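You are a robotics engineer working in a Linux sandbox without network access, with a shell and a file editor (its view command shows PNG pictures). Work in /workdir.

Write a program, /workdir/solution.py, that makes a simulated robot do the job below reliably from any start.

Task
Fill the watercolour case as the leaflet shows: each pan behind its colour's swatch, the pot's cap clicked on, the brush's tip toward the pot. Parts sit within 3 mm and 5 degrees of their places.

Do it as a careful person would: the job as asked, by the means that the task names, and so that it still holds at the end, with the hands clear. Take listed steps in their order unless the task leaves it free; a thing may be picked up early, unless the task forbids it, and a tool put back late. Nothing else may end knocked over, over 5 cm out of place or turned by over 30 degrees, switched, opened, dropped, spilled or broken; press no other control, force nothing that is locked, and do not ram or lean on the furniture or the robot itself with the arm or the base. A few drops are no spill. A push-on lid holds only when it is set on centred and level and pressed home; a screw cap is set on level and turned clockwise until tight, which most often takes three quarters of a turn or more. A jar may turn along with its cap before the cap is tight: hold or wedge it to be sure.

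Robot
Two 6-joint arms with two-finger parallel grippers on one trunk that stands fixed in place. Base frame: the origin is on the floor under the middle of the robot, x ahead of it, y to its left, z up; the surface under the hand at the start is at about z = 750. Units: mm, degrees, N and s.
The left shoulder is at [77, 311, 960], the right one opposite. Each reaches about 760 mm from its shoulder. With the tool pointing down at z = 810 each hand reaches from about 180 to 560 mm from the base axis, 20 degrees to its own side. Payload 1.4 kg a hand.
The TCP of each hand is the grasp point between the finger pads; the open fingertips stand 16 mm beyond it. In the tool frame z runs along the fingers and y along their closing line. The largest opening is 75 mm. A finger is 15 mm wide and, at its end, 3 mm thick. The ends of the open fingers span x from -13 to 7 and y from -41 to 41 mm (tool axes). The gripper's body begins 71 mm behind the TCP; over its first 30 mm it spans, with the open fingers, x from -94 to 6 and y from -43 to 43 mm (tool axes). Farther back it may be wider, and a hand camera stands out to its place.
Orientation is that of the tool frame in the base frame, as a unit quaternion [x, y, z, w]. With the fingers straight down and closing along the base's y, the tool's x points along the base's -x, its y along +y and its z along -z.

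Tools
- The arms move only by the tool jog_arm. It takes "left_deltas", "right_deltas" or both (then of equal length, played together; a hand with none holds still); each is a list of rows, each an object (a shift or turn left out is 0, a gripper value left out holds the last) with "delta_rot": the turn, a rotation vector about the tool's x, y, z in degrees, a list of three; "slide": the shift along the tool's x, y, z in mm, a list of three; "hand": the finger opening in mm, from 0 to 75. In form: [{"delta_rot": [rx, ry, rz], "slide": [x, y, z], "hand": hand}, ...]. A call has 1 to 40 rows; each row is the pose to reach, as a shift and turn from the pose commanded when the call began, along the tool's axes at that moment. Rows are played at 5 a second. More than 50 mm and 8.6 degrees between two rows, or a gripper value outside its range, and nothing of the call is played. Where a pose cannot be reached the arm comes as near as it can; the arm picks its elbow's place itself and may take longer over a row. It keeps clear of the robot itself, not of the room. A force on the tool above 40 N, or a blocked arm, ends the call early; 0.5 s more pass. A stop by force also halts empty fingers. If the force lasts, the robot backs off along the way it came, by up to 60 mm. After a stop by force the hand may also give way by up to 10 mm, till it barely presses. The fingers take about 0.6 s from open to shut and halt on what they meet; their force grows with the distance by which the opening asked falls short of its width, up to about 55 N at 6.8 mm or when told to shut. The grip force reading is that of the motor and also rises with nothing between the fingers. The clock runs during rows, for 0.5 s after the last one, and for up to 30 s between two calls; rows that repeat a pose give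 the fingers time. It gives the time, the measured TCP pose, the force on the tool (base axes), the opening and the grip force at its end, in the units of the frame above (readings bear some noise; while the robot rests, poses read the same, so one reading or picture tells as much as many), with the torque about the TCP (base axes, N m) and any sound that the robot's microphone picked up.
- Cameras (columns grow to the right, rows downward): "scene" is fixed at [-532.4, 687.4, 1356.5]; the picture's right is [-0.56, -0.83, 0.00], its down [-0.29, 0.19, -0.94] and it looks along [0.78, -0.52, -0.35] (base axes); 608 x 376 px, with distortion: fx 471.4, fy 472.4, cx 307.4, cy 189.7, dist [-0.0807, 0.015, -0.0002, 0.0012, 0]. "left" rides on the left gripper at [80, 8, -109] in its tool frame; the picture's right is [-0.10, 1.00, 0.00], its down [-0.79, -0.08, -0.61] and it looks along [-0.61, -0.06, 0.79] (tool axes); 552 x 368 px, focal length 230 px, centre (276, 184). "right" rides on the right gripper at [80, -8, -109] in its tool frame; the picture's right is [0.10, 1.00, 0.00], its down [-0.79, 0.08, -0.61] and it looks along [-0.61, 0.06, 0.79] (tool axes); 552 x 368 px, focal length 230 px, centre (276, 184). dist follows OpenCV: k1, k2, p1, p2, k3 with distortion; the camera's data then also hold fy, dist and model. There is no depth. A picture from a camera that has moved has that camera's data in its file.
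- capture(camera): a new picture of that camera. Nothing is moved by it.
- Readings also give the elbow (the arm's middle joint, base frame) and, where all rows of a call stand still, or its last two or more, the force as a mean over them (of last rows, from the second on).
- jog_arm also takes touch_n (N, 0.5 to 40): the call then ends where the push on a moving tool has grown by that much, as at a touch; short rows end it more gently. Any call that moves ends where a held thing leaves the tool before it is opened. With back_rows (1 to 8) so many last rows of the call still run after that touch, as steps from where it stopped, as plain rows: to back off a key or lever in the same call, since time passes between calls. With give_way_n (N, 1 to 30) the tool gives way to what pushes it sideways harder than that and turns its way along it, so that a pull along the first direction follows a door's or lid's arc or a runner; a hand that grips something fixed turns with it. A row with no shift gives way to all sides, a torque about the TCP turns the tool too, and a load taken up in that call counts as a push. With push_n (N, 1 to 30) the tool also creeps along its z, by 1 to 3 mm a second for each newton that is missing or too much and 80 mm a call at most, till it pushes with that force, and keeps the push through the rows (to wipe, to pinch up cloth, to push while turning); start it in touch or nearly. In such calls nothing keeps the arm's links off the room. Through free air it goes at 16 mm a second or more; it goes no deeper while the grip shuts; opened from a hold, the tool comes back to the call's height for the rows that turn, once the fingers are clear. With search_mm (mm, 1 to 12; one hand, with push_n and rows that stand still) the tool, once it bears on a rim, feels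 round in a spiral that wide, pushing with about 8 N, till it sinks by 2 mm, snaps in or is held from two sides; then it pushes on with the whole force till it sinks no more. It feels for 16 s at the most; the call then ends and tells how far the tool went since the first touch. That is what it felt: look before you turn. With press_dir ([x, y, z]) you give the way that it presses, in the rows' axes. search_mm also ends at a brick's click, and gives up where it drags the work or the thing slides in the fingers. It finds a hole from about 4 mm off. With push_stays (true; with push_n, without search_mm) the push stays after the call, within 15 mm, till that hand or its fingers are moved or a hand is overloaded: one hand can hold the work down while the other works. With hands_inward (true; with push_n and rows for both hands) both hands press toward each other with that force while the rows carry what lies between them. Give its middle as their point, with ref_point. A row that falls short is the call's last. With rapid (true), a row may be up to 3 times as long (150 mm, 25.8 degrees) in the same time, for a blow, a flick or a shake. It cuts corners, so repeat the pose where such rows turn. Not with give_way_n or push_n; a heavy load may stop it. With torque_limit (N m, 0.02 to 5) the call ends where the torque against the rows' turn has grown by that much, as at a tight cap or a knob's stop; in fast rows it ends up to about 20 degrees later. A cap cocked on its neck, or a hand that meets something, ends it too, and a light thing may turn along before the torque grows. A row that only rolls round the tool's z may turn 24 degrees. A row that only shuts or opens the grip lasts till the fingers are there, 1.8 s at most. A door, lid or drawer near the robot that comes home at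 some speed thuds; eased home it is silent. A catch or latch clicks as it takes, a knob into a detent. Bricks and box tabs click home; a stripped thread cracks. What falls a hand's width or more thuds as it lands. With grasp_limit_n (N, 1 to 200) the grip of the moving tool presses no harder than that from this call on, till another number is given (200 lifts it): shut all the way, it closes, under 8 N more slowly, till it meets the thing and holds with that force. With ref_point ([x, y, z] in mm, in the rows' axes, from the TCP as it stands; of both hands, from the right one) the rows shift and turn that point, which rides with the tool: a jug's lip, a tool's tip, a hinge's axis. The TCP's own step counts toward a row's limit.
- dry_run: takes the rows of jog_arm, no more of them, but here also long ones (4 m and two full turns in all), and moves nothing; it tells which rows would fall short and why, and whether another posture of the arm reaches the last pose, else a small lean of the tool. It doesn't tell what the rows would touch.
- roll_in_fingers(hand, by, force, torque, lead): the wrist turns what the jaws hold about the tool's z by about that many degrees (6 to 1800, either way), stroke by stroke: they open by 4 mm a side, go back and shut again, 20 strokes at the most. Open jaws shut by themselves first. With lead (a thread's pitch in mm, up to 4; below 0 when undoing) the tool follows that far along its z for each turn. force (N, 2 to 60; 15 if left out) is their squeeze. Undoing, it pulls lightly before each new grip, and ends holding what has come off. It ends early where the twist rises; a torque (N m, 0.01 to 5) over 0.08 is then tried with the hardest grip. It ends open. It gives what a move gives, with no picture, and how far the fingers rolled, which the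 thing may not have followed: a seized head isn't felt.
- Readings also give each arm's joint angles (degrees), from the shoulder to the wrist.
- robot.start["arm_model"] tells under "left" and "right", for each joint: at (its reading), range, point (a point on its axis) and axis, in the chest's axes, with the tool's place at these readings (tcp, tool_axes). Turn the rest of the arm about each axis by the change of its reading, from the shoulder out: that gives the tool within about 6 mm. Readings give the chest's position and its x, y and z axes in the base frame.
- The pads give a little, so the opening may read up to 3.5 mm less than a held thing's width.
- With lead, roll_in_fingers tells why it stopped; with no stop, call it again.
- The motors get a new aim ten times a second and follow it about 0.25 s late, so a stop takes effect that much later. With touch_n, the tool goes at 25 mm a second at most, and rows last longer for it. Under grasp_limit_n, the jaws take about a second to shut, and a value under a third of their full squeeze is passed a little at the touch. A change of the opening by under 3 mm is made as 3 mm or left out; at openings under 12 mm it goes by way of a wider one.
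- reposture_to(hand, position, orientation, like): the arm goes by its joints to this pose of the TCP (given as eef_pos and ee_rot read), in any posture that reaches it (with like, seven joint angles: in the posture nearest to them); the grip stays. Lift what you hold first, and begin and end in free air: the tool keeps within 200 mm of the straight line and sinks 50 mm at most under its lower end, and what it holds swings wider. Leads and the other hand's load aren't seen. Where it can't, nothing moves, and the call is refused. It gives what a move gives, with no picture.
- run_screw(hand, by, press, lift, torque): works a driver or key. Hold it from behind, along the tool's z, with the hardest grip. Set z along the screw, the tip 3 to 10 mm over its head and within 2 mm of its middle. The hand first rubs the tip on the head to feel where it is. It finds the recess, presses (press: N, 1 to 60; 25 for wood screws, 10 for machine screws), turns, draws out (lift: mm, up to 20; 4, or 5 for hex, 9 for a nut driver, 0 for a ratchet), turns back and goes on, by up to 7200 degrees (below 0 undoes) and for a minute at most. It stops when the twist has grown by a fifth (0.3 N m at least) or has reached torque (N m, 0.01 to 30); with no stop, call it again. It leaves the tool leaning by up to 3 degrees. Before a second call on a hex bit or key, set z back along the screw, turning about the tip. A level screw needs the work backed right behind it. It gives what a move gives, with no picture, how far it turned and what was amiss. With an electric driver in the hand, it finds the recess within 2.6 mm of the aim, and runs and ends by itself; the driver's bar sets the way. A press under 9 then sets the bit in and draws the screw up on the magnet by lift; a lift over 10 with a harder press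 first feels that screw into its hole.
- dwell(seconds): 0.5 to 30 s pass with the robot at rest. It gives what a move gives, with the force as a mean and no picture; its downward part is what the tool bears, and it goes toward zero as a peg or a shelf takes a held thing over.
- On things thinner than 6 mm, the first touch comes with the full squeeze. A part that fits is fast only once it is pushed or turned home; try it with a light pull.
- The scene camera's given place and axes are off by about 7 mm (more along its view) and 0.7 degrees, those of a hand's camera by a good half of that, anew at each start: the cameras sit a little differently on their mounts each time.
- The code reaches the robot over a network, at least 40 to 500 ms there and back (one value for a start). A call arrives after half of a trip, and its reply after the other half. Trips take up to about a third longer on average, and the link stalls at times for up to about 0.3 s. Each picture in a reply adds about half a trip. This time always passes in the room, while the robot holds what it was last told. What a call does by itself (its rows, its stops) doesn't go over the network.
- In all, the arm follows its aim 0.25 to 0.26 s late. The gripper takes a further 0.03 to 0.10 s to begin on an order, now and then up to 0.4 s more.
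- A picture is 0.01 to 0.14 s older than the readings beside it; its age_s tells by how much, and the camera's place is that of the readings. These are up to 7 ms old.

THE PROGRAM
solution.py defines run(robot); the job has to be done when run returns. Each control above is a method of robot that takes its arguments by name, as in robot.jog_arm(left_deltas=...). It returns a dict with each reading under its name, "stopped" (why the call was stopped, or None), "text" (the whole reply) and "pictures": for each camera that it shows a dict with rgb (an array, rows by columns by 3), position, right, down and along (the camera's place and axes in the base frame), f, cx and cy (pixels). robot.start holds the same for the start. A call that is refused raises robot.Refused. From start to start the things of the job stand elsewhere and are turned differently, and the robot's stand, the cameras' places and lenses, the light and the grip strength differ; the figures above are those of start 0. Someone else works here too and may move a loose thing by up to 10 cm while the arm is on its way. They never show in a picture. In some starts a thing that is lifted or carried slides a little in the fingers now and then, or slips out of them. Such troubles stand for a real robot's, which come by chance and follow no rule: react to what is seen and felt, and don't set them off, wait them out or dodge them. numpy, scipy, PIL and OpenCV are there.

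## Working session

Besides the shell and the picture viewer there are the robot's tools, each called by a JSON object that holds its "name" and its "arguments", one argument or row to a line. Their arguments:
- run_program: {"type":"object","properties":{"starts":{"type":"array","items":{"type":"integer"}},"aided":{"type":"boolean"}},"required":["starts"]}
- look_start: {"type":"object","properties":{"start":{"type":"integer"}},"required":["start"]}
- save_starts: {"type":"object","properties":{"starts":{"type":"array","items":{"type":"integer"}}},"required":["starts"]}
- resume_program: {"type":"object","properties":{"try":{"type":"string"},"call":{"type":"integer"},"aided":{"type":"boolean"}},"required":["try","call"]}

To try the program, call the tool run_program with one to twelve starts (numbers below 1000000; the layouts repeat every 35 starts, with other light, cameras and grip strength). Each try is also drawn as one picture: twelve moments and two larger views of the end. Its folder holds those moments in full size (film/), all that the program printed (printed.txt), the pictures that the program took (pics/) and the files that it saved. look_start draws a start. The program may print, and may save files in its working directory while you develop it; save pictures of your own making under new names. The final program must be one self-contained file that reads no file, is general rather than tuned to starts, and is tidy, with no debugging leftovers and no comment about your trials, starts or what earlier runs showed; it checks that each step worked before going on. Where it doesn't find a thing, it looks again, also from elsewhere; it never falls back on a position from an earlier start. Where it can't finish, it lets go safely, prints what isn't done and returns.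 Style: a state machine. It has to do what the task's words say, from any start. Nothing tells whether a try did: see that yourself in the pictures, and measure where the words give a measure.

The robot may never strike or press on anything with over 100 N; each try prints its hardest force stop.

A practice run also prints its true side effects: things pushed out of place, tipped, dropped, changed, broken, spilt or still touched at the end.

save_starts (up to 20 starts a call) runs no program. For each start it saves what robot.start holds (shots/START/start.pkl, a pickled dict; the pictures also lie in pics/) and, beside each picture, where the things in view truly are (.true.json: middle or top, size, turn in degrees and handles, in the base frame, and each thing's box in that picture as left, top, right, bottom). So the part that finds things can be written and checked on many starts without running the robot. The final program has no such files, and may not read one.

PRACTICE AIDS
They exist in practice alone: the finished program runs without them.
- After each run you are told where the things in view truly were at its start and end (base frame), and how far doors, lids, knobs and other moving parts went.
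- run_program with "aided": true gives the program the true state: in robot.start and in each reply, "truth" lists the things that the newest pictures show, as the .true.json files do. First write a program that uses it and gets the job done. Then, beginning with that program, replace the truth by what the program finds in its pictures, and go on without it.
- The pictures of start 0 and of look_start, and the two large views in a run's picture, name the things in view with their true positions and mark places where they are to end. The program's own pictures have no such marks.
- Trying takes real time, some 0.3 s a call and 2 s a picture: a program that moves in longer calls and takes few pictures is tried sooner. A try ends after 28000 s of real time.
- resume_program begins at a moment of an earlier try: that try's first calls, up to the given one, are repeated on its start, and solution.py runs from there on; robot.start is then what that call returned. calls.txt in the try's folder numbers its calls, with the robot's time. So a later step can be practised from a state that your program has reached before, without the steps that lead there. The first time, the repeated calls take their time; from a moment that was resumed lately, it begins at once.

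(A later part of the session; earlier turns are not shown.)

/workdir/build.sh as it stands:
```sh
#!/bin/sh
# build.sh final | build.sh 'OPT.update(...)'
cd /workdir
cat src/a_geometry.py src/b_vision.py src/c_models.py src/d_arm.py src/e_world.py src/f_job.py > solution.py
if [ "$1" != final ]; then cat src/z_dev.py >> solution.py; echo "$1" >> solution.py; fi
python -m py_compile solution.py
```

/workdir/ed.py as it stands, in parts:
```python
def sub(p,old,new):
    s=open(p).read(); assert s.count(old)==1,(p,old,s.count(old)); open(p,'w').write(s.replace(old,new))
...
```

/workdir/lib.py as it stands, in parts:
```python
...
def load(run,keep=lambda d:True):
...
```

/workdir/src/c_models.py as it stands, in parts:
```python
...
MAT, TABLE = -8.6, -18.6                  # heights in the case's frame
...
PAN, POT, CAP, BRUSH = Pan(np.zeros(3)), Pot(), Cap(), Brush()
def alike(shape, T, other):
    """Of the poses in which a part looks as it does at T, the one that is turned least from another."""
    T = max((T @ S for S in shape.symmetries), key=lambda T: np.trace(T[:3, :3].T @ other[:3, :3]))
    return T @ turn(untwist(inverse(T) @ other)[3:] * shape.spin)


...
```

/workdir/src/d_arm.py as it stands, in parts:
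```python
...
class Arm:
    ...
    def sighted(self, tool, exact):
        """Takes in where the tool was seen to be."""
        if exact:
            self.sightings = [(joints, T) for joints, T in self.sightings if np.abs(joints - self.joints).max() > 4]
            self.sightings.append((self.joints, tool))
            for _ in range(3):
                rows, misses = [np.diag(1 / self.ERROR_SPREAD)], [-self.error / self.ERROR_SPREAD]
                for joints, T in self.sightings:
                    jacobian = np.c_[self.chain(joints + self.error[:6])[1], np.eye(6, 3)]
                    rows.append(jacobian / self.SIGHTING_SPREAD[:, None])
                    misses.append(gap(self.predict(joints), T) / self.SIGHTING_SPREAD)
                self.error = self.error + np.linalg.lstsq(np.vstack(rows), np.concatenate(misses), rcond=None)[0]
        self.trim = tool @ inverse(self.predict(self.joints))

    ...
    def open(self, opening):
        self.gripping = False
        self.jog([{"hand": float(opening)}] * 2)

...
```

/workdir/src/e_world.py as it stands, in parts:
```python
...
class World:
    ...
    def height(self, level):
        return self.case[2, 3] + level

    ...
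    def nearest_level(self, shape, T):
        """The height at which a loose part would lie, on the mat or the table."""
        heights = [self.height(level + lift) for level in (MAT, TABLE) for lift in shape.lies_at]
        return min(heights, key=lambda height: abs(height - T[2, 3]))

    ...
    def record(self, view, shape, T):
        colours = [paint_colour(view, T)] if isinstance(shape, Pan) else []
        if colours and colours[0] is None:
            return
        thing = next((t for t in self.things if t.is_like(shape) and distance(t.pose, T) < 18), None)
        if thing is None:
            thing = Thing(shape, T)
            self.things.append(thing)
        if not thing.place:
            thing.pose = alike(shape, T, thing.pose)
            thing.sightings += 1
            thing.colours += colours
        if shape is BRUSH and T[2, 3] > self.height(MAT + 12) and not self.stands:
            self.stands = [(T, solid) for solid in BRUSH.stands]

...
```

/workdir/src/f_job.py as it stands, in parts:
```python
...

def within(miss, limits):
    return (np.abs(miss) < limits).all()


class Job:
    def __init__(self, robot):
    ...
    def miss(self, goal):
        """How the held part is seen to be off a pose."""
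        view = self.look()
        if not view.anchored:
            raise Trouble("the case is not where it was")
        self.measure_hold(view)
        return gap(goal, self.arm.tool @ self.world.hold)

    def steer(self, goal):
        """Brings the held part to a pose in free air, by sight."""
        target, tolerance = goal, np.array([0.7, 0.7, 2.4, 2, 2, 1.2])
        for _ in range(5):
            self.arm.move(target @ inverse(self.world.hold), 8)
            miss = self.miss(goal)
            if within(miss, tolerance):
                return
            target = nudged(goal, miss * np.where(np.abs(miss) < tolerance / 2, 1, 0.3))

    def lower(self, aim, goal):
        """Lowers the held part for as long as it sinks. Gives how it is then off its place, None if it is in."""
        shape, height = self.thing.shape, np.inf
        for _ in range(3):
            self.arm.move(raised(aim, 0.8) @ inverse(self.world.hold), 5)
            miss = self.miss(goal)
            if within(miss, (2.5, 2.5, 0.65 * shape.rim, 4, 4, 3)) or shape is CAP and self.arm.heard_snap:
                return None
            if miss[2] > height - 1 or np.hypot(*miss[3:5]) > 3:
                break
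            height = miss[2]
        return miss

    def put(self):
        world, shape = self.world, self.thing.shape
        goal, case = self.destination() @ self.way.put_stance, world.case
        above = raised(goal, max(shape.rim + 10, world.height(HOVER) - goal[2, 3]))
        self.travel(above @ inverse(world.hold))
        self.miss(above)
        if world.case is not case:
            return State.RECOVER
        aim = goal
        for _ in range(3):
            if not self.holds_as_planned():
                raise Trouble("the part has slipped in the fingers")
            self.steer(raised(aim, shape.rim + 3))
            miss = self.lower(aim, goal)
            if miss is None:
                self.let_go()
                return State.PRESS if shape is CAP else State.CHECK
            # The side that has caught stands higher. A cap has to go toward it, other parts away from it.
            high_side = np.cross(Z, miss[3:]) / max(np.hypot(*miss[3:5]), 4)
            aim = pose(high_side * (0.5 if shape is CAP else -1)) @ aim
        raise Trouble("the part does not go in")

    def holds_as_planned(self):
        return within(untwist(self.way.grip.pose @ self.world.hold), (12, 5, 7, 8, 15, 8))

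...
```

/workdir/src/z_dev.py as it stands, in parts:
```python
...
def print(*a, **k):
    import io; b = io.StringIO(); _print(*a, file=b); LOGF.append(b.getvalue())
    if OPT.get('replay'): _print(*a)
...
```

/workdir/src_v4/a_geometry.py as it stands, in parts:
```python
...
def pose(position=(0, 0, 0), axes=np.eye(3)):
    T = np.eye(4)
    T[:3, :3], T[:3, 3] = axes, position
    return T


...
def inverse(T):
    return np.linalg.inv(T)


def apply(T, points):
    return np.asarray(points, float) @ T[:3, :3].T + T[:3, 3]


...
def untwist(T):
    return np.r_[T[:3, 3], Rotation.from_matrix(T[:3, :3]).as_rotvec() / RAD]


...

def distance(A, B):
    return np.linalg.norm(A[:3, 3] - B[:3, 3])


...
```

View /workdir/tmp/a.png

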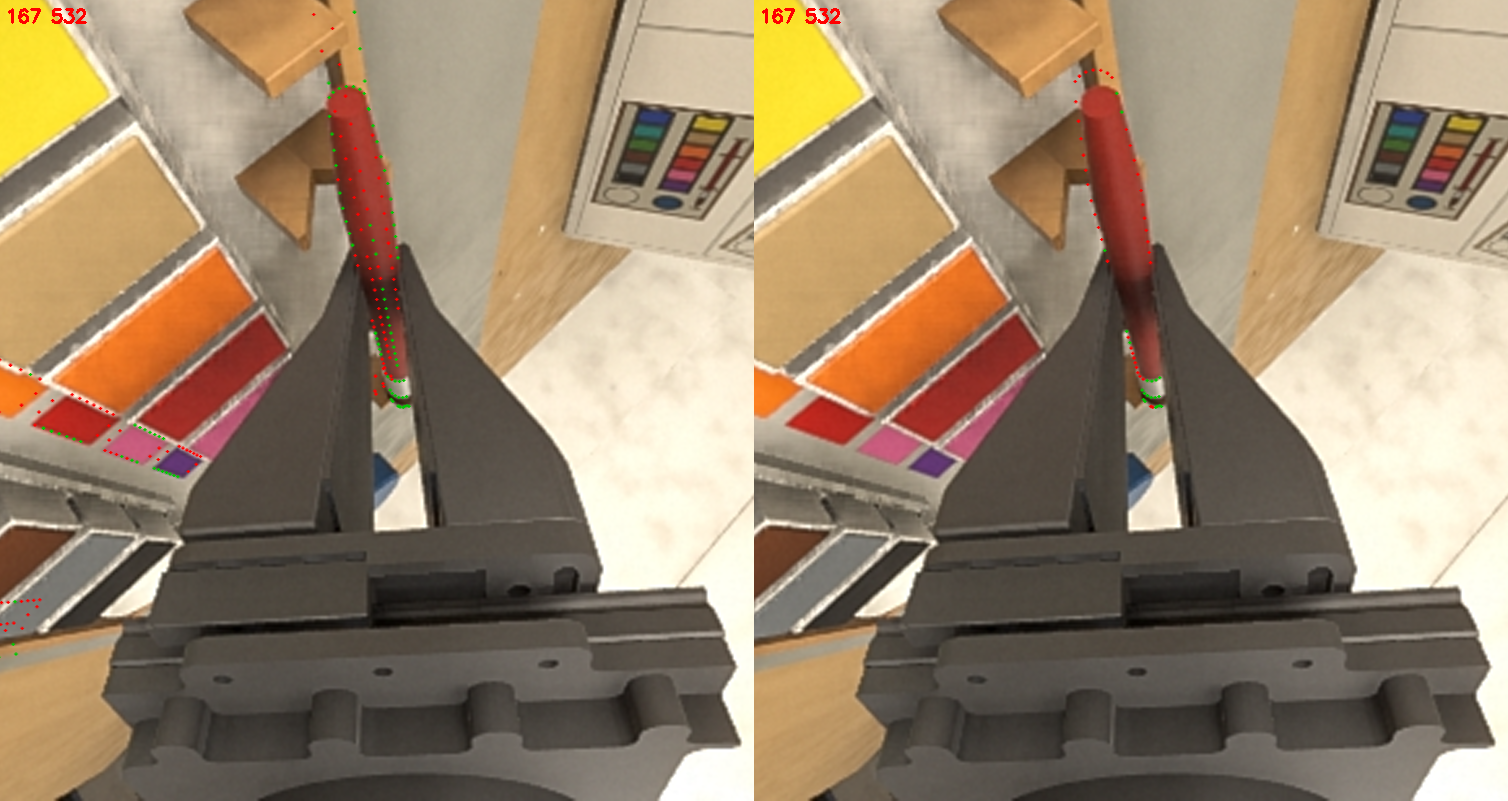

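```bash
cd /workdir && for d in runs/0{2,3}*; do awk '/== PUT brush/{f=1} /== CHECK brush/{if(f)print FILENAME, last; f=0} f&&/ at \[/{last=$0}' $d/log.txt | sed 's/log.txt.*q[0-9.]*\/[0-9.]* at/ /' ; done
```

```text
runs/021_start106/  [1.4 0.8 5.4 1.0 -0.6 0.5] err[1.4 -2.7 -0.6] TILT91
runs/021_start107/  [-1.0 -0.5 3.3 0.2 0.0 0.7] err[-0.9 -2.0 2.3] TILT91
runs/021_start109/  [0.2 0.5 1.7 0.1 0.1 0.1] err[0.3 0.0 0.7] TILT91
runs/021_start112/  [1.3 0.0 5.8 -1.2 -1.0 0.3] err[-0.7 1.5 1.8] TILT89
runs/021_start122/  [0.2 -1.0 1.6 -0.8 -0.1 -0.2] err[0.3 -0.5 0.6] TILT90
runs/021_start127/  [1.6 -0.6 1.8 0.0 -0.3 0.2] err[0.6 -1.1 -0.2] TILT90
runs/022_start103/  [0.7 -0.6 4.8 0.0 0.1 -0.2] 
runs/022_start106/  [-0.2 -2.2 1.9 -1.1 0.3 -1.1] 
runs/022_start106/  [1.4 -1.4 6.0 -1.1 0.1 -0.2] err[4.4 -2.9 -5.0] TILT93
runs/022_start107/  [0.7 -2.4 1.3 0.9 -0.1 0.1] 
runs/022_start112/  [-1.4 0.4 2.8 -0.2 -0.3 0.4] err[1.6 -1.1 -0.2] TILT92
runs/022_start17/  [-0.7 1.5 1.8 0.0 -0.8 0.4] 
runs/022_start31/  [0.4 0.6 3.1 -0.3 -0.1 0.1] 
runs/022_start78/  [1.2 -0.9 3.9 -0.3 0.3 0.1] err[-0.8 -0.5 -2.1] TILT90
runs/023_start106/  [0.4 1.1 1.7 -0.5 0.1 0.0] 
runs/023_start106/  [-0.3 -1.9 0.6 -0.9 -0.3 -0.3] err[0.7 -1.3 -1.4] TILT91
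runs/023_start112/  [0.5 0.9 1.2 -0.2 0.2 0.4] 
runs/023_start78/  [-0.2 1.1 -1.0 -0.9 -0.2 -0.1] 
runs/023_start79/  [-1.5 0.8 -0.2 0.0 0.1 0.2] 
runs/024_start106/  [0.9 -2.2 1.0 -0.4 -0.8 0.2] err[0.9 -3.7 0.0] TILT89
runs/024_start112/  [1.2 -0.3 3.6 -0.2 -0.1 0.3] err[0.2 -0.8 0.6] TILT90
runs/024_start130/  [0.7 -0.1 2.2 -0.6 -0.1 0.3] err[-0.3 -0.6 1.2] TILT90
runs/024_start138/  [-0.8 0.4 4.2 1.5 -0.2 0.5] err[-0.8 -3.1 2.2] TILT93
runs/024_start138/  [0.4 0.5 1.3 -0.2 -0.2 0.0] err[0.4 -1.0 -0.7] TILT91
runs/024_start141/  [0.4 -1.2 2.0 0.7 -0.1 0.5] err[-0.6 0.3 1.0] TILT90
runs/024_start144/  [0.7 0.4 2.2 -0.2 -0.2 0.1] err[-0.3 -0.1 1.2] TILT90
runs/029_start141/  [0.5 1.7 5.7 -0.7 -0.4 0.2] err[0.5 1.2 0.7] TILT90
runs/029_start145/  [0.3 1.3 4.5 -0.1 -0.2 0.2] err[-0.7 -0.2 0.5] TILT90
runs/029_start148/  [0.1 0.6 3.0 0.0 0.0 0.0] err[0.1 0.1 0.0] TILT90
runs/029_start149/  [0.2 0.0 1.3 0.3 -0.1 0.1] err[-0.8 -0.5 0.3] TILT90
runs/029_start153/  [0.2 0.0 1.8 -0.3 -0.1 0.1] err[0.2 -0.5 0.8] TILT90
runs/029_start155/  [2.1 0.2 4.1 -0.1 -0.2 0.3] err[0.1 -0.2 0.1] TILT90
runs/029_start157/  [1.4 -0.6 3.1 -0.7 -0.3 -0.1] err[0.4 -0.1 0.1] TILT90
runs/030_start151/  [-0.6 1.3 3.0 -0.2 0.0 0.5] err[0.4 -0.2 1.0] TILT90
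runs/030_start158/  [0.1 1.6 1.3 -0.3 -0.6 -0.1] err[0.1 -0.9 0.3] TILT90
runs/030_start162/  [-0.1 -0.2 3.3 -0.1 0.0 0.1] err[-0.1 -0.7 0.3] TILT90
runs/030_start165/  [-0.2 -0.8 3.5 -0.2 -0.3 0.4] err[-0.2 -0.3 0.5] TILT90
runs/030_start167/  [1.5 -0.5 5.0 -0.2 -0.5 -0.2] err[1.5 -5.0 -1.0] TILT91
runs/030_start167/  [-0.7 0.4 2.2 -0.1 0.0 0.3] err[0.3 -1.1 -0.8] TILT91
runs/030_start171/  [-0.2 -0.6 2.2 0.1 0.1 0.1] err[-0.2 -0.1 1.2] TILT90
runs/030_start173/  [0.4 0.3 3.6 -0.5 0.0 0.0] err[0.4 1.8 -0.4] TILT89
runs/030_start173/  [-0.2 -0.5 0.9 0.1 0.3 0.1] err[0.8 0.0 -0.1] TILT91
runs/030_start177/  [0.6 -0.9 4.3 0.2 0.0 0.0] err[0.6 -1.4 0.3] TILT90
```

```bash
cd /workdir && d=$(ls -d runs/030*177*); head -36 $d/log.txt | cut -c1-150 | grep -v " pan "; awk '/== PLAN brush/{f=1} f' $d/log.txt | cut -c1-170 | head -22
cat > tmp/t21.py <<'EOF'
exec(open('/workdir/lib.py').read())
V=load('030_start177',lambda d: True)
last=None
for n,v in V.items():
    b=[T for k,T,p in v.d['things'] if k=='Brush']
    s=str([untwist(inverse(v.d['case'])@T)[[0,1,2,5]].round(1) for T in b])
    if s!=last: print(n,v.d['state'],v.anchored,s)
    last=s
EOF
OMP_NUM_THREADS=1 python tmp/t21.py | head -20
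```

```text
== SURVEY None #0 t 0
   mount q0.91
   #8 A8.0 q0.86 s0.75
   #10 A4.2 q0.87 s0.65
   #12 A1.6 q0.91 s0.59
   #14 A2.0 q0.83 s0.53
   #16 none q0.78 s0.17
   #18 none q0.72 s0.17
   mount q0.86
   #28 A9.4 q0.98 s0.78
   #30 A0.6 q0.90 s0.70
   #32 A1.5 q0.96 s0.78
   #34 A0.7 q0.84 s0.47
   #36 A1.8 q0.89 s0.17
   #38 A1.3 q0.94 s0.18
left err [ 0.58  1.51  0.43 -3.17 -1.1   0.97 -3.54 18.22  5.27] n 4 mount [ 1.21  0.07  1.49  0.04  0.1  -0.26]
right err [-1.38 -0.32  0.16  1.01  1.54  0.42 -5.69 19.33 -8.11] n 4 mount [ 1.05  2.52 -4.57  0.03 -0.02 -0.05]
   water pot [  90.2 -214.5   -8.6   12.4] n3 c0.00
   pot cap [  90.7 -300.4   -8.6  127.2] n4 c0.00
   brush [ 99.6 261.    9.4 -91. ] n1 c0.00
   things 15
   #40 A1.3 q0.92 s0.29 reloc [0.7 -195.3 -8.7 177.4] t0 q1.00/0.75 fz-9.3 miss [-1.1 -0.2 44.4] err[0.6 -0.3 -0.1]
== PLAN brush left cost 6.7 pitch 4 open 18 SPARE t0>0 w10 -70.0 16.0 0.0 cpu 65.4
== PICK brush #428 t 813.8
   #432 none q0.00 s0.00 reloc [101.0 266.2 -0.4 -90.3] t0 q1.00/0.52 fz2.2 miss [-5.5 -6.3 47.1] err[1.0 9.2 -9.8] TILT90
   #434 none q0.00 s0.00 reloc [101.2 271.0 -0.4 -90.0] t0 q0.85/0.34 fz2.5 miss [-5.4 1.7 16.2] err[1.2 14.0 -9.8] TILT90
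   #436 none q0.00 s0.00 RELOC FAILED [101.2 271.0 -0.4 -90.0] t0 q0.85/0.34 fz-0.8 miss [-1.1 0.8 0.6] err[1.2 14.0 -9.8] TILT90
pick: the part has gone
== RECOVER brush #436 t 862.4
== SEARCH brush #438 t 867.6
   #441 A4.1 q0.88 s0.70
 ! searched brush [100 256 9 0 0 -90] true ([620.0, 107.0, 778.0], 8.0, 90) err[0.3 -0.9 0.0] TILT90
== PLAN brush left cost 3.4 pitch 30 open 24  -40.0 16.0 40.0 cpu 10.2
== PICK brush #441 t 876.1
   #443 none q0.61 s0.07 reloc [100.2 261.4 7.9 -89.8] t0 q0.90/0.53 fz6.3 miss [4.5 -0.6 44.8] err[0.2 4.4 -1.5] TILT90
   #445 none q0.65 s0.03 reloc [99.0 259.6 7.6 -90.0] t0 q0.71/0.48 fz7.1 miss [-3.8 -0.4 15.4] err[-1.0 2.6 -1.8] TILT90
   #447 none q0.81 s0.02 reloc [99.0 257.9 7.9 -90.2] t0 q0.64/0.45 fz7.9 miss [0.9 -0.7 2.2] err[-1.0 0.9 -1.5] TILT90
   #449 none q0.57 s0.01 reloc [99.5 259.3 8.1 -90.0] t0 q0.63/0.46 fz7.9 miss [0.7 -0.2 -0.4] err[-0.5 2.3 -1.3] TILT90
   #451 none q0.79 s0.03 hold [-1.3 1.5 0.4] q0.77/0.52 w 8.8 err[-0.8 -0.9 -2.5] TILT90
== PUT brush #452 t 909.0
   #454 A2.6 q0.89 s0.34 hold [-1.3 1.6 0.4] q0.88/0.58 at [-2.8 0.1 18.9 0.6 0.3 -0.4] err[1.2 -2.5 -0.1] TILT91
   #456 A0.5 q0.88 s0.30 hold [0.0 0.7 0.1] q0.76/0.53 at [-0.7 -0.2 14.1 0.2 -0.2 0.0] err[0.3 -0.8 1.1] TILT91
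   #458 A0.5 q0.89 s0.29 hold [0.0 0.7 0.1] q0.77/0.52 at [-0.5 0.1 12.1 0.3 -0.1 0.0] err[0.5 -1.5 0.1] TILT91
put: the part does not show between the fingers
8 survey True []
28 survey True [array([ 99.6, 261. ,   9.4, -91. ])]
115 pick False [array([100.7, 260.2,  -0.6, -90.2])]
434 pick False [array([101. , 266.2,  -0.4, -90.3])]
436 pick False [array([101.2, 271. ,  -0.4, -90. ])]
441 search True []
443 pick False [array([100.3, 256.1,   9.4, -90. ])]
445 pick False [array([100.2, 261.4,   7.9, -89.8])]
447 pick False [array([ 99. , 259.6,   7.6, -90. ])]
449 pick False [array([ 99. , 257.9,   7.9, -90.2])]
451 pick False [array([ 99.5, 259.3,   8.1, -90. ])]
485 check True [array([ 70.6,  -9.4,  21.7, -90. ])]
487 review True [array([ 70.7,  -7.7,  17.4, -90.2])]
```

```bash
cd /workdir && cat ed.py && cat > tmp/e1.py <<'EOF'
from ed import *
sub(E,'''        """The height at which a loose part would lie, on the mat or the table."""
        heights = [self.height(level + lift) for level in (MAT, TABLE) for lift in shape.lies_at]
''','''        """The height at which a loose part would lie: on its stands, the mat or the table."""
        for stand, _ in self.stands if shape is BRUSH else ():
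            if within(apply(inverse(stand), T[:3, 3])[:2], (30, 12)):
                return stand[2, 3]
        heights = [self.height(MAT + lift) for lift in shape.lies_at] + [self.height(TABLE + shape.lies_at[0])]
''')
sub(E,'''            thing.pose = alike(shape, T, thing.pose)
            thing.sightings += 1
''','''            if view.anchored:
                thing.pose = alike(shape, T, thing.pose)
            thing.sightings += 1
''')
sub(F,'''def within(miss, limits):
    return (np.abs(miss) < limits).all()


''','')
sub(A,'''def distance(A, B):''','''def within(miss, limits):
    return (np.abs(miss) < limits).all()


def distance(A, B):''')
sub(F,'''    def lower(self, aim, goal):
        """Lowers the held part for as long as it sinks. Gives how it is then off its place, None if it is in."""''','''    def lower(self, aim):
        """Lowers the held part for as long as it sinks. Gives how it is then off its aim, None if it is in."""''')
sub(F,'''            miss = self.miss(goal)
            if within(miss, (2.5, 2.5, 0.65''','''            miss = self.miss(aim)
            if within(miss, (2.5, 2.5, 0.65''')
sub(F,'''        for _ in range(3):
            if not self.holds_as_planned():''','''        for slide in (3, -3, 0):
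            if not self.holds_as_planned():''')
sub(F,'''            miss = self.lower(aim, goal)''','''            miss = self.lower(aim)''')
sub(F,'''            # The side that has caught stands higher. A cap has to go toward it, other parts away from it.
            high_side = np.cross(Z, miss[3:]) / max(np.hypot(*miss[3:5]), 4)
            aim = pose(high_side * (0.5 if shape is CAP else -1)) @ aim
''','''            if shape is BRUSH:      # an end has caught on its stop
                aim = goal @ pose(X * slide)
            else:                   # the side that has caught stands higher: a cap goes toward it, the others away
                high_side = np.cross(Z, miss[3:]) / max(np.hypot(*miss[3:5]), 4)
                aim = pose(high_side * (0.5 if shape is CAP else -1)) @ aim
''')
EOF
PYTHONPATH=. python tmp/e1.py && ./build.sh pass && echo ok
```

```text
def sub(p,old,new):
    s=open(p).read(); assert s.count(old)==1,(p,old,s.count(old)); open(p,'w').write(s.replace(old,new))
def between(p,a,b,new):
    s=open(p).read(); i=s.index(a); j=s.index(b,i); open(p,'w').write(s[:i]+new+s[j:])
A,B,C,D,E,F,G=('/workdir/src/'+n+'.py' for n in 'a_geometry b_vision c_models d_arm e_world f_job z_dev'.split())
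ok
```

{"name": "run_program", "arguments": {
  "starts": [202,212,208,211,192,197,200,193],
  "aided": true
}}

```text
start 202: the program ran to its end; ended at 1326 s after 651 calls; force stops 0; side effects: none; picture: runs/031_start202/film.png
truly, at the start (base frame, mm): yellow paint pan middle [570.0, -295.0, 769.0], turned -93.0 degrees; beige paint pan middle [490.0, 162.0, 769.0], turned -89.0 degrees; orange paint pan middle [502.0, -435.0, 769.0], turned -81.0 degrees; red paint pan middle [553.0, 233.0, 769.0], turned 135.0 degrees; pink paint pan middle [490.0, 95.0, 769.0], turned -100.0 degrees; purple paint pan middle [570.0, -362.0, 769.0], turned -82.0 degrees; blue paint pan middle [558.0, 157.0, 769.0], turned -17.0 degrees; teal paint pan middle [570.0, -429.0, 769.0], turned -92.0 degrees; green paint pan middle [490.0, -295.0, 769.0], turned -88.0 degrees; brown paint pan middle [570.0, 95.0, 769.0], turned -84.0 degrees; grey paint pan middle [490.0, -362.0, 769.0], turned -98.0 degrees; black paint pan middle [490.0, 229.0, 769.0], turned -99.0 degrees; water pot middle [660.0, -315.0, 782.0], turned -90.0 degrees; mop brush middle [670.0, 157.0, 778.0], turned 54.0 degrees; pot cap middle [660.0, -400.0, 767.0], turned -90.0 degrees; blue t-shirt middle [442.0, 691.0, 760.0], its own corners (two of the hem, then the upper outer ends) [[242.0, 842.0, 752.0], [265.0, 530.0, 752.0], [555.0, 479.0, 754.0], [539.0, 864.0, 751.0]], the middle of its top edge [550.0, 691.0, 752.0], 56% lying open
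truly, at the end (base frame, mm): yellow paint pan middle [594.0, 13.0, 777.0], turned -90.0 degrees; beige paint pan middle [594.0, -19.0, 777.0], turned -90.0 degrees; orange paint pan middle [594.0, -51.0, 777.0], turned -90.0 degrees; red paint pan middle [594.0, -83.0, 777.0], turned 90.0 degrees; pink paint pan middle [594.0, -115.0, 777.0], turned -90.0 degrees; purple paint pan middle [594.0, -147.0, 777.0], turned -90.0 degrees; blue paint pan middle [524.0, 13.0, 777.0], turned -90.0 degrees; teal paint pan middle [524.0, -19.0, 777.0], turned -90.0 degrees; green paint pan middle [524.0, -51.0, 777.0], turned -90.0 degrees; brown paint pan middle [524.0, -83.0, 777.0], turned -90.0 degrees; grey paint pan middle [524.0, -115.0, 777.0], turned -90.0 degrees; black paint pan middle [524.0, -147.0, 777.0], turned -90.0 degrees; water pot middle [596.0, -201.0, 790.0], turned -96.0 degrees; mop brush middle [412.0, 4.0, 756.0], turned -179.0 degrees; pot cap middle [596.0, -201.0, 811.0], turned -96.0 degrees; blue t-shirt middle [442.0, 691.0, 760.0], its own corners (two of the hem, then the upper outer ends) [[242.0, 842.0, 752.0], [265.0, 530.0, 752.0], [555.0, 479.0, 754.0], [539.0, 864.0, 751.0]], the middle of its top edge [550.0, 691.0, 752.0], 56% lying open
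Not done: brush
calls 651 pics 256 cpu 185 troubles 0

start 212: the program ran to its end; ended at 669 s after 423 calls; force stops 0; side effects: none; picture: runs/031_start212/film.png
truly, at the start (base frame, mm): yellow paint pan middle [520.0, -345.0, 769.0], turned -93.0 degrees; beige paint pan middle [440.0, 112.0, 769.0], turned -89.0 degrees; orange paint pan middle [440.0, -479.0, 769.0], turned -87.0 degrees; red paint pan middle [505.0, 169.0, 769.0], turned 160.0 degrees; pink paint pan middle [440.0, 45.0, 769.0], turned -100.0 degrees; purple paint pan middle [520.0, -412.0, 769.0], turned -82.0 degrees; blue paint pan middle [520.0, 112.0, 769.0], turned -94.0 degrees; teal paint pan middle [520.0, -479.0, 769.0], turned -92.0 degrees; green paint pan middle [428.0, -332.0, 769.0], turned 105.0 degrees; brown paint pan middle [520.0, 45.0, 769.0], turned -84.0 degrees; grey paint pan middle [427.0, -395.0, 769.0], turned 59.0 degrees; black paint pan middle [440.0, 179.0, 769.0], turned -99.0 degrees; water pot middle [610.0, -365.0, 782.0], turned -90.0 degrees; mop brush middle [620.0, 107.0, 778.0], turned 54.0 degrees; pot cap middle [610.0, -450.0, 767.0], turned -90.0 degrees; blue t-shirt middle [392.0, 641.0, 760.0], its own corners (two of the hem, then the upper outer ends) [[192.0, 792.0, 752.0], [215.0, 480.0, 752.0], [505.0, 429.0, 754.0], [489.0, 814.0, 751.0]], the middle of its top edge [500.0, 641.0, 752.0], 56% lying open
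truly, at the end (base frame, mm): yellow paint pan middle [544.0, -37.0, 777.0], turned -90.0 degrees; beige paint pan middle [544.0, -69.0, 777.0], turned -90.0 degrees; orange paint pan middle [544.0, -101.0, 777.0], turned -90.0 degrees; red paint pan middle [544.0, -133.0, 777.0], turned 90.0 degrees; pink paint pan middle [544.0, -165.0, 777.0], turned -90.0 degrees; purple paint pan middle [544.0, -198.0, 777.0], turned -90.0 degrees; blue paint pan middle [474.0, -37.0, 777.0], turned -90.0 degrees; teal paint pan middle [474.0, -69.0, 777.0], turned -90.0 degrees; green paint pan middle [474.0, -101.0, 777.0], turned 90.0 degrees; brown paint pan middle [474.0, -133.0, 777.0], turned -90.0 degrees; grey paint pan middle [474.0, -165.0, 777.0], turned 90.0 degrees; black paint pan middle [474.0, -198.0, 777.0], turned -90.0 degrees; water pot middle [546.0, -251.0, 790.0], turned -76.0 degrees; mop brush middle [590.0, -157.0, 786.0], turned 0.0 degrees; pot cap middle [546.0, -251.0, 811.0], turned -98.0 degrees; blue t-shirt middle [392.0, 641.0, 760.0], its own corners (two of the hem, then the upper outer ends) [[192.0, 792.0, 752.0], [215.0, 480.0, 752.0], [505.0, 429.0, 754.0], [489.0, 814.0, 751.0]], the middle of its top edge [500.0, 641.0, 752.0], 56% lying open
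The case is filled.
calls 423 pics 170 cpu 96 troubles 0

start 208: the program ran to its end; ended at 861 s after 531 calls; force stops 0; side effects: none; picture: runs/031_start208/film.png
truly, at the start (base frame, mm): yellow paint pan middle [520.0, -345.0, 769.0], turned -93.0 degrees; beige paint pan middle [440.0, 112.0, 769.0], turned -89.0 degrees; orange paint pan middle [421.0, -474.0, 769.0], turned -19.0 degrees; red paint pan middle [515.0, 198.0, 769.0], turned -16.0 degrees; pink paint pan middle [432.0, 28.0, 769.0], turned 137.0 degrees; purple paint pan middle [520.0, -412.0, 769.0], turned -82.0 degrees; blue paint pan middle [520.0, 112.0, 769.0], turned -94.0 degrees; teal paint pan middle [521.0, -487.0, 769.0], turned 72.0 degrees; green paint pan middle [422.0, -340.0, 769.0], turned -172.0 degrees; brown paint pan middle [512.0, 29.0, 769.0], turned 150.0 degrees; grey paint pan middle [440.0, -412.0, 769.0], turned -98.0 degrees; black paint pan middle [440.0, 179.0, 769.0], turned -99.0 degrees; water pot middle [610.0, -365.0, 782.0], turned -90.0 degrees; mop brush middle [620.0, 107.0, 778.0], turned 53.0 degrees; pot cap middle [610.0, -450.0, 767.0], turned -90.0 degrees; blue t-shirt middle [392.0, 641.0, 760.0], its own corners (two of the hem, then the upper outer ends) [[192.0, 792.0, 752.0], [215.0, 480.0, 752.0], [505.0, 429.0, 754.0], [489.0, 814.0, 751.0]], the middle of its top edge [500.0, 641.0, 752.0], 56% lying open
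truly, at the end (base frame, mm): yellow paint pan middle [545.0, -37.0, 777.0], turned -90.0 degrees; beige paint pan middle [544.0, -69.0, 777.0], turned -90.0 degrees; orange paint pan middle [544.0, -101.0, 777.0], turned -90.0 degrees; red paint pan middle [544.0, -133.0, 777.0], turned 90.0 degrees; pink paint pan middle [544.0, -165.0, 777.0], turned 90.0 degrees; purple paint pan middle [544.0, -198.0, 777.0], turned -90.0 degrees; blue paint pan middle [474.0, -37.0, 777.0], turned -90.0 degrees; teal paint pan middle [474.0, -69.0, 777.0], turned 90.0 degrees; green paint pan middle [474.0, -101.0, 777.0], turned 90.0 degrees; brown paint pan middle [474.0, -133.0, 777.0], turned 90.0 degrees; grey paint pan middle [474.0, -165.0, 777.0], turned -90.0 degrees; black paint pan middle [474.0, -198.0, 777.0], turned -90.0 degrees; water pot middle [546.0, -252.0, 790.0], turned -101.0 degrees; mop brush middle [389.0, -11.0, 756.0], turned 0.0 degrees; pot cap middle [546.0, -252.0, 811.0], turned -87.0 degrees; blue t-shirt middle [392.0, 641.0, 760.0], its own corners (two of the hem, then the upper outer ends) [[192.0, 792.0, 752.0], [215.0, 480.0, 752.0], [505.0, 429.0, 754.0], [489.0, 814.0, 751.0]], the middle of its top edge [500.0, 641.0, 752.0], 56% lying open
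Not done: brush
calls 531 pics 212 cpu 131 troubles 0

start 211: the program ran to its end; ended at 871 s after 552 calls; force stops 0; side effects: none; picture: runs/031_start211/film.png
truly, at the start (base frame, mm): yellow paint pan middle [570.0, -195.0, 769.0], turned -93.0 degrees; beige paint pan middle [490.0, 262.0, 769.0], turned -89.0 degrees; orange paint pan middle [493.0, -348.0, 769.0], turned 13.0 degrees; red paint pan middle [570.0, 329.0, 769.0], turned -83.0 degrees; pink paint pan middle [490.0, 195.0, 769.0], turned -100.0 degrees; purple paint pan middle [570.0, -262.0, 769.0], turned -82.0 degrees; blue paint pan middle [570.0, 262.0, 769.0], turned -94.0 degrees; teal paint pan middle [570.0, -329.0, 769.0], turned -92.0 degrees; green paint pan middle [490.0, -195.0, 769.0], turned -88.0 degrees; brown paint pan middle [570.0, 195.0, 769.0], turned -84.0 degrees; grey paint pan middle [490.0, -262.0, 769.0], turned -98.0 degrees; black paint pan middle [490.0, 329.0, 769.0], turned -99.0 degrees; water pot middle [660.0, -215.0, 782.0], turned -90.0 degrees; mop brush middle [670.0, 257.0, 778.0], turned 54.0 degrees; pot cap middle [660.0, -300.0, 767.0], turned -90.0 degrees; blue t-shirt middle [442.0, 791.0, 760.0], its own corners (two of the hem, then the upper outer ends) [[242.0, 942.0, 752.0], [265.0, 630.0, 752.0], [554.0, 579.0, 754.0], [539.0, 964.0, 751.0]], the middle of its top edge [550.0, 792.0, 752.0], 56% lying open
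truly, at the end (base frame, mm): yellow paint pan middle [594.0, 113.0, 777.0], turned -90.0 degrees; beige paint pan middle [594.0, 81.0, 777.0], turned -90.0 degrees; orange paint pan middle [594.0, 49.0, 777.0], turned -90.0 degrees; red paint pan middle [594.0, 17.0, 777.0], turned -90.0 degrees; pink paint pan middle [594.0, -15.0, 777.0], turned -90.0 degrees; purple paint pan middle [594.0, -47.0, 777.0], turned -90.0 degrees; blue paint pan middle [524.0, 113.0, 777.0], turned -90.0 degrees; teal paint pan middle [524.0, 81.0, 777.0], turned -90.0 degrees; green paint pan middle [524.0, 49.0, 777.0], turned -90.0 degrees; brown paint pan middle [525.0, 17.0, 777.0], turned -90.0 degrees; grey paint pan middle [524.0, -15.0, 777.0], turned -90.0 degrees; black paint pan middle [524.0, -47.0, 777.0], turned -90.0 degrees; water pot middle [596.0, -101.0, 790.0], turned -100.0 degrees; mop brush middle [640.0, -9.0, 786.0], turned 0.0 degrees; pot cap middle [596.0, -101.0, 811.0], turned -68.0 degrees
The case is filled.
calls 552 pics 223 cpu 127 troubles 0

start 192: the program ran to its end; ended at 765 s after 493 calls; force stops 0; side effects: none; picture: runs/031_start192/film.png
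truly, at the start (base frame, mm): yellow paint pan middle [570.0, -195.0, 769.0], turned -93.0 degrees; beige paint pan middle [480.0, 258.0, 769.0], turned -165.0 degrees; orange paint pan middle [490.0, -329.0, 769.0], turned -87.0 degrees; red paint pan middle [561.0, 330.0, 769.0], turned -159.0 degrees; pink paint pan middle [490.0, 195.0, 769.0], turned -100.0 degrees; purple paint pan middle [570.0, -262.0, 769.0], turned -82.0 degrees; blue paint pan middle [577.0, 269.0, 769.0], turned 148.0 degrees; teal paint pan middle [570.0, -329.0, 769.0], turned -92.0 degrees; green paint pan middle [490.0, -195.0, 769.0], turned -88.0 degrees; brown paint pan middle [570.0, 195.0, 769.0], turned -84.0 degrees; grey paint pan middle [490.0, -262.0, 769.0], turned -98.0 degrees; black paint pan middle [490.0, 329.0, 769.0], turned -99.0 degrees; water pot middle [666.0, -222.0, 782.0], turned 177.0 degrees; mop brush middle [670.0, 257.0, 778.0], turned 55.0 degrees; pot cap middle [660.0, -300.0, 767.0], turned -90.0 degrees; blue t-shirt middle [442.0, 791.0, 760.0], its own corners (two of the hem, then the upper outer ends) [[242.0, 942.0, 752.0], [265.0, 630.0, 752.0], [554.0, 579.0, 754.0], [539.0, 964.0, 751.0]], the middle of its top edge [550.0, 792.0, 752.0], 56% lying open
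truly, at the end (base frame, mm): yellow paint pan middle [595.0, 113.0, 777.0], turned -90.0 degrees; beige paint pan middle [595.0, 81.0, 777.0], turned -90.0 degrees; orange paint pan middle [595.0, 49.0, 777.0], turned -90.0 degrees; red paint pan middle [594.0, 17.0, 777.0], turned -90.0 degrees; pink paint pan middle [594.0, -15.0, 777.0], turned -90.0 degrees; purple paint pan middle [594.0, -47.0, 777.0], turned -90.0 degrees; blue paint pan middle [525.0, 113.0, 777.0], turned 90.0 degrees; teal paint pan middle [525.0, 81.0, 777.0], turned -90.0 degrees; green paint pan middle [525.0, 49.0, 777.0], turned -90.0 degrees; brown paint pan middle [525.0, 17.0, 777.0], turned -90.0 degrees; grey paint pan middle [525.0, -15.0, 777.0], turned -90.0 degrees; black paint pan middle [525.0, -48.0, 777.0], turned -90.0 degrees; water pot middle [596.0, -101.0, 790.0], turned 165.0 degrees; mop brush middle [640.0, -8.0, 786.0], turned 0.0 degrees; pot cap middle [596.0, -101.0, 811.0], turned -32.0 degrees
The case is filled.
calls 493 pics 198 cpu 100 troubles 0

start 197: the program ran to its end; ended at 986 s after 546 calls; force stops 0; side effects: none; picture: runs/031_start197/film.png
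truly, at the start (base frame, mm): yellow paint pan middle [570.0, -245.0, 769.0], turned -93.0 degrees; beige paint pan middle [490.0, 212.0, 769.0], turned -89.0 degrees; orange paint pan middle [488.0, -364.0, 769.0], turned -55.0 degrees; red paint pan middle [570.0, 279.0, 769.0], turned -83.0 degrees; pink paint pan middle [490.0, 145.0, 769.0], turned -100.0 degrees; purple paint pan middle [570.0, -312.0, 769.0], turned -82.0 degrees; blue paint pan middle [575.0, 224.0, 769.0], turned -116.0 degrees; teal paint pan middle [570.0, -379.0, 769.0], turned -92.0 degrees; green paint pan middle [497.0, -225.0, 769.0], turned -81.0 degrees; brown paint pan middle [570.0, 145.0, 769.0], turned -84.0 degrees; grey paint pan middle [490.0, -312.0, 769.0], turned -98.0 degrees; black paint pan middle [490.0, 279.0, 769.0], turned -99.0 degrees; water pot middle [660.0, -265.0, 782.0], turned -90.0 degrees; mop brush middle [670.0, 207.0, 778.0], turned 53.0 degrees; pot cap middle [660.0, -350.0, 767.0], turned -90.0 degrees; blue t-shirt middle [442.0, 741.0, 760.0], its own corners (two of the hem, then the upper outer ends) [[242.0, 892.0, 752.0], [265.0, 580.0, 752.0], [555.0, 529.0, 754.0], [539.0, 914.0, 751.0]], the middle of its top edge [550.0, 741.0, 752.0], 56% lying open
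truly, at the end (base frame, mm): yellow paint pan middle [595.0, 63.0, 777.0], turned -90.0 degrees; beige paint pan middle [595.0, 31.0, 777.0], turned -90.0 degrees; orange paint pan middle [595.0, -1.0, 777.0], turned -90.0 degrees; red paint pan middle [594.0, -33.0, 777.0], turned -90.0 degrees; pink paint pan middle [594.0, -65.0, 777.0], turned -90.0 degrees; purple paint pan middle [595.0, -97.0, 777.0], turned -90.0 degrees; blue paint pan middle [525.0, 63.0, 777.0], turned -90.0 degrees; teal paint pan middle [525.0, 31.0, 777.0], turned -90.0 degrees; green paint pan middle [525.0, -1.0, 777.0], turned -90.0 degrees; brown paint pan middle [525.0, -33.0, 777.0], turned -90.0 degrees; grey paint pan middle [524.0, -65.0, 777.0], turned -90.0 degrees; black paint pan middle [524.0, -97.0, 777.0], turned -90.0 degrees; water pot middle [597.0, -151.0, 790.0], turned -96.0 degrees; mop brush middle [640.0, -56.0, 786.0], turned 0.0 degrees; pot cap middle [597.0, -151.0, 811.0], turned -89.0 degrees
The case is filled.
calls 546 pics 215 cpu 110 troubles 0

start 200: the program ran to its end; ended at 936 s after 573 calls; force stops 0; side effects: none; picture: runs/031_start200/film.png
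truly, at the start (base frame, mm): yellow paint pan middle [570.0, -195.0, 769.0], turned -93.0 degrees; beige paint pan middle [490.0, 262.0, 769.0], turned -89.0 degrees; orange paint pan middle [490.0, -329.0, 769.0], turned -87.0 degrees; red paint pan middle [570.0, 329.0, 769.0], turned -83.0 degrees; pink paint pan middle [490.0, 195.0, 769.0], turned -100.0 degrees; purple paint pan middle [555.0, -247.0, 769.0], turned -155.0 degrees; blue paint pan middle [570.0, 262.0, 769.0], turned -94.0 degrees; teal paint pan middle [570.0, -329.0, 769.0], turned -92.0 degrees; green paint pan middle [490.0, -195.0, 769.0], turned -88.0 degrees; brown paint pan middle [570.0, 195.0, 769.0], turned -84.0 degrees; grey paint pan middle [490.0, -262.0, 769.0], turned -98.0 degrees; black paint pan middle [490.0, 329.0, 769.0], turned -99.0 degrees; water pot middle [673.0, -198.0, 782.0], turned 135.0 degrees; mop brush middle [670.0, 257.0, 778.0], turned 55.0 degrees; pot cap middle [660.0, -300.0, 767.0], turned -90.0 degrees; watercolour case middle [570.0, 0.0, 775.0], turned -90.0 degrees
truly, at the end (base frame, mm): yellow paint pan middle [595.0, 114.0, 777.0], turned -90.0 degrees; beige paint pan middle [594.0, 82.0, 777.0], turned -90.0 degrees; orange paint pan middle [595.0, 50.0, 777.0], turned -90.0 degrees; red paint pan middle [594.0, 17.0, 777.0], turned -90.0 degrees; pink paint pan middle [594.0, -14.0, 777.0], turned -90.0 degrees; purple paint pan middle [594.0, -47.0, 777.0], turned -90.0 degrees; blue paint pan middle [525.0, 114.0, 777.0], turned -90.0 degrees; teal paint pan middle [525.0, 82.0, 777.0], turned -90.0 degrees; green paint pan middle [525.0, 50.0, 777.0], turned -90.0 degrees; brown paint pan middle [525.0, 18.0, 777.0], turned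 -90.0 degrees; grey paint pan middle [525.0, -14.0, 777.0], turned -90.0 degrees; black paint pan middle [524.0, -47.0, 777.0], turned -90.0 degrees; water pot middle [596.0, -101.0, 790.0], turned 127.0 degrees; mop brush middle [640.0, -7.0, 786.0], turned 0.0 degrees; pot cap middle [596.0, -101.0, 811.0], turned -73.0 degrees
The case is filled.
calls 573 pics 231 cpu 112 troubles 0

start 193: the program ran to its end; ended at 733 s after 455 calls; force stops 0; side effects: none; picture: runs/031_start193/film.png
truly, at the start (base frame, mm): yellow paint pan middle [520.0, -345.0, 769.0], turned -93.0 degrees; beige paint pan middle [440.0, 112.0, 769.0], turned -89.0 degrees; orange paint pan middle [440.0, -479.0, 769.0], turned -87.0 degrees; red paint pan middle [520.0, 179.0, 769.0], turned -83.0 degrees; pink paint pan middle [440.0, 45.0, 769.0], turned -100.0 degrees; purple paint pan middle [520.0, -412.0, 769.0], turned -82.0 degrees; blue paint pan middle [519.0, 102.0, 769.0], turned -28.0 degrees; teal paint pan middle [520.0, -479.0, 769.0], turned -92.0 degrees; green paint pan middle [440.0, -345.0, 769.0], turned -88.0 degrees; brown paint pan middle [520.0, 45.0, 769.0], turned -84.0 degrees; grey paint pan middle [427.0, -423.0, 769.0], turned 6.0 degrees; black paint pan middle [427.0, 160.0, 769.0], turned 102.0 degrees; water pot middle [610.0, -365.0, 782.0], turned -90.0 degrees; mop brush middle [620.0, 107.0, 778.0], turned 54.0 degrees; pot cap middle [610.0, -450.0, 767.0], turned -90.0 degrees; watercolour case middle [520.0, -150.0, 775.0], turned -90.0 degrees
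truly, at the end (base frame, mm): yellow paint pan middle [544.0, -37.0, 777.0], turned -90.0 degrees; beige paint pan middle [544.0, -69.0, 777.0], turned -90.0 degrees; orange paint pan middle [544.0, -101.0, 777.0], turned -90.0 degrees; red paint pan middle [544.0, -133.0, 777.0], turned -90.0 degrees; pink paint pan middle [544.0, -165.0, 777.0], turned -90.0 degrees; purple paint pan middle [544.0, -197.0, 777.0], turned -90.0 degrees; blue paint pan middle [474.0, -37.0, 777.0], turned -90.0 degrees; teal paint pan middle [474.0, -69.0, 777.0], turned -90.0 degrees; green paint pan middle [474.0, -101.0, 777.0], turned -90.0 degrees; brown paint pan middle [474.0, -133.0, 777.0], turned -90.0 degrees; grey paint pan middle [474.0, -165.0, 777.0], turned 90.0 degrees; black paint pan middle [474.0, -197.0, 777.0], turned 90.0 degrees; water pot middle [546.0, -251.0, 790.0], turned -72.0 degrees; mop brush middle [590.0, -159.0, 786.0], turned 0.0 degrees; pot cap middle [546.0, -251.0, 811.0], turned -90.0 degrees; blue t-shirt middle [392.0, 641.0, 760.0], its own corners (two of the hem, then the upper outer ends) [[192.0, 792.0, 752.0], [215.0, 480.0, 752.0], [505.0, 429.0, 754.0], [489.0, 814.0, 751.0]], the middle of its top edge [500.0, 641.0, 752.0], 56% lying open
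The case is filled.
calls 455 pics 189 cpu 104 troubles 0
```

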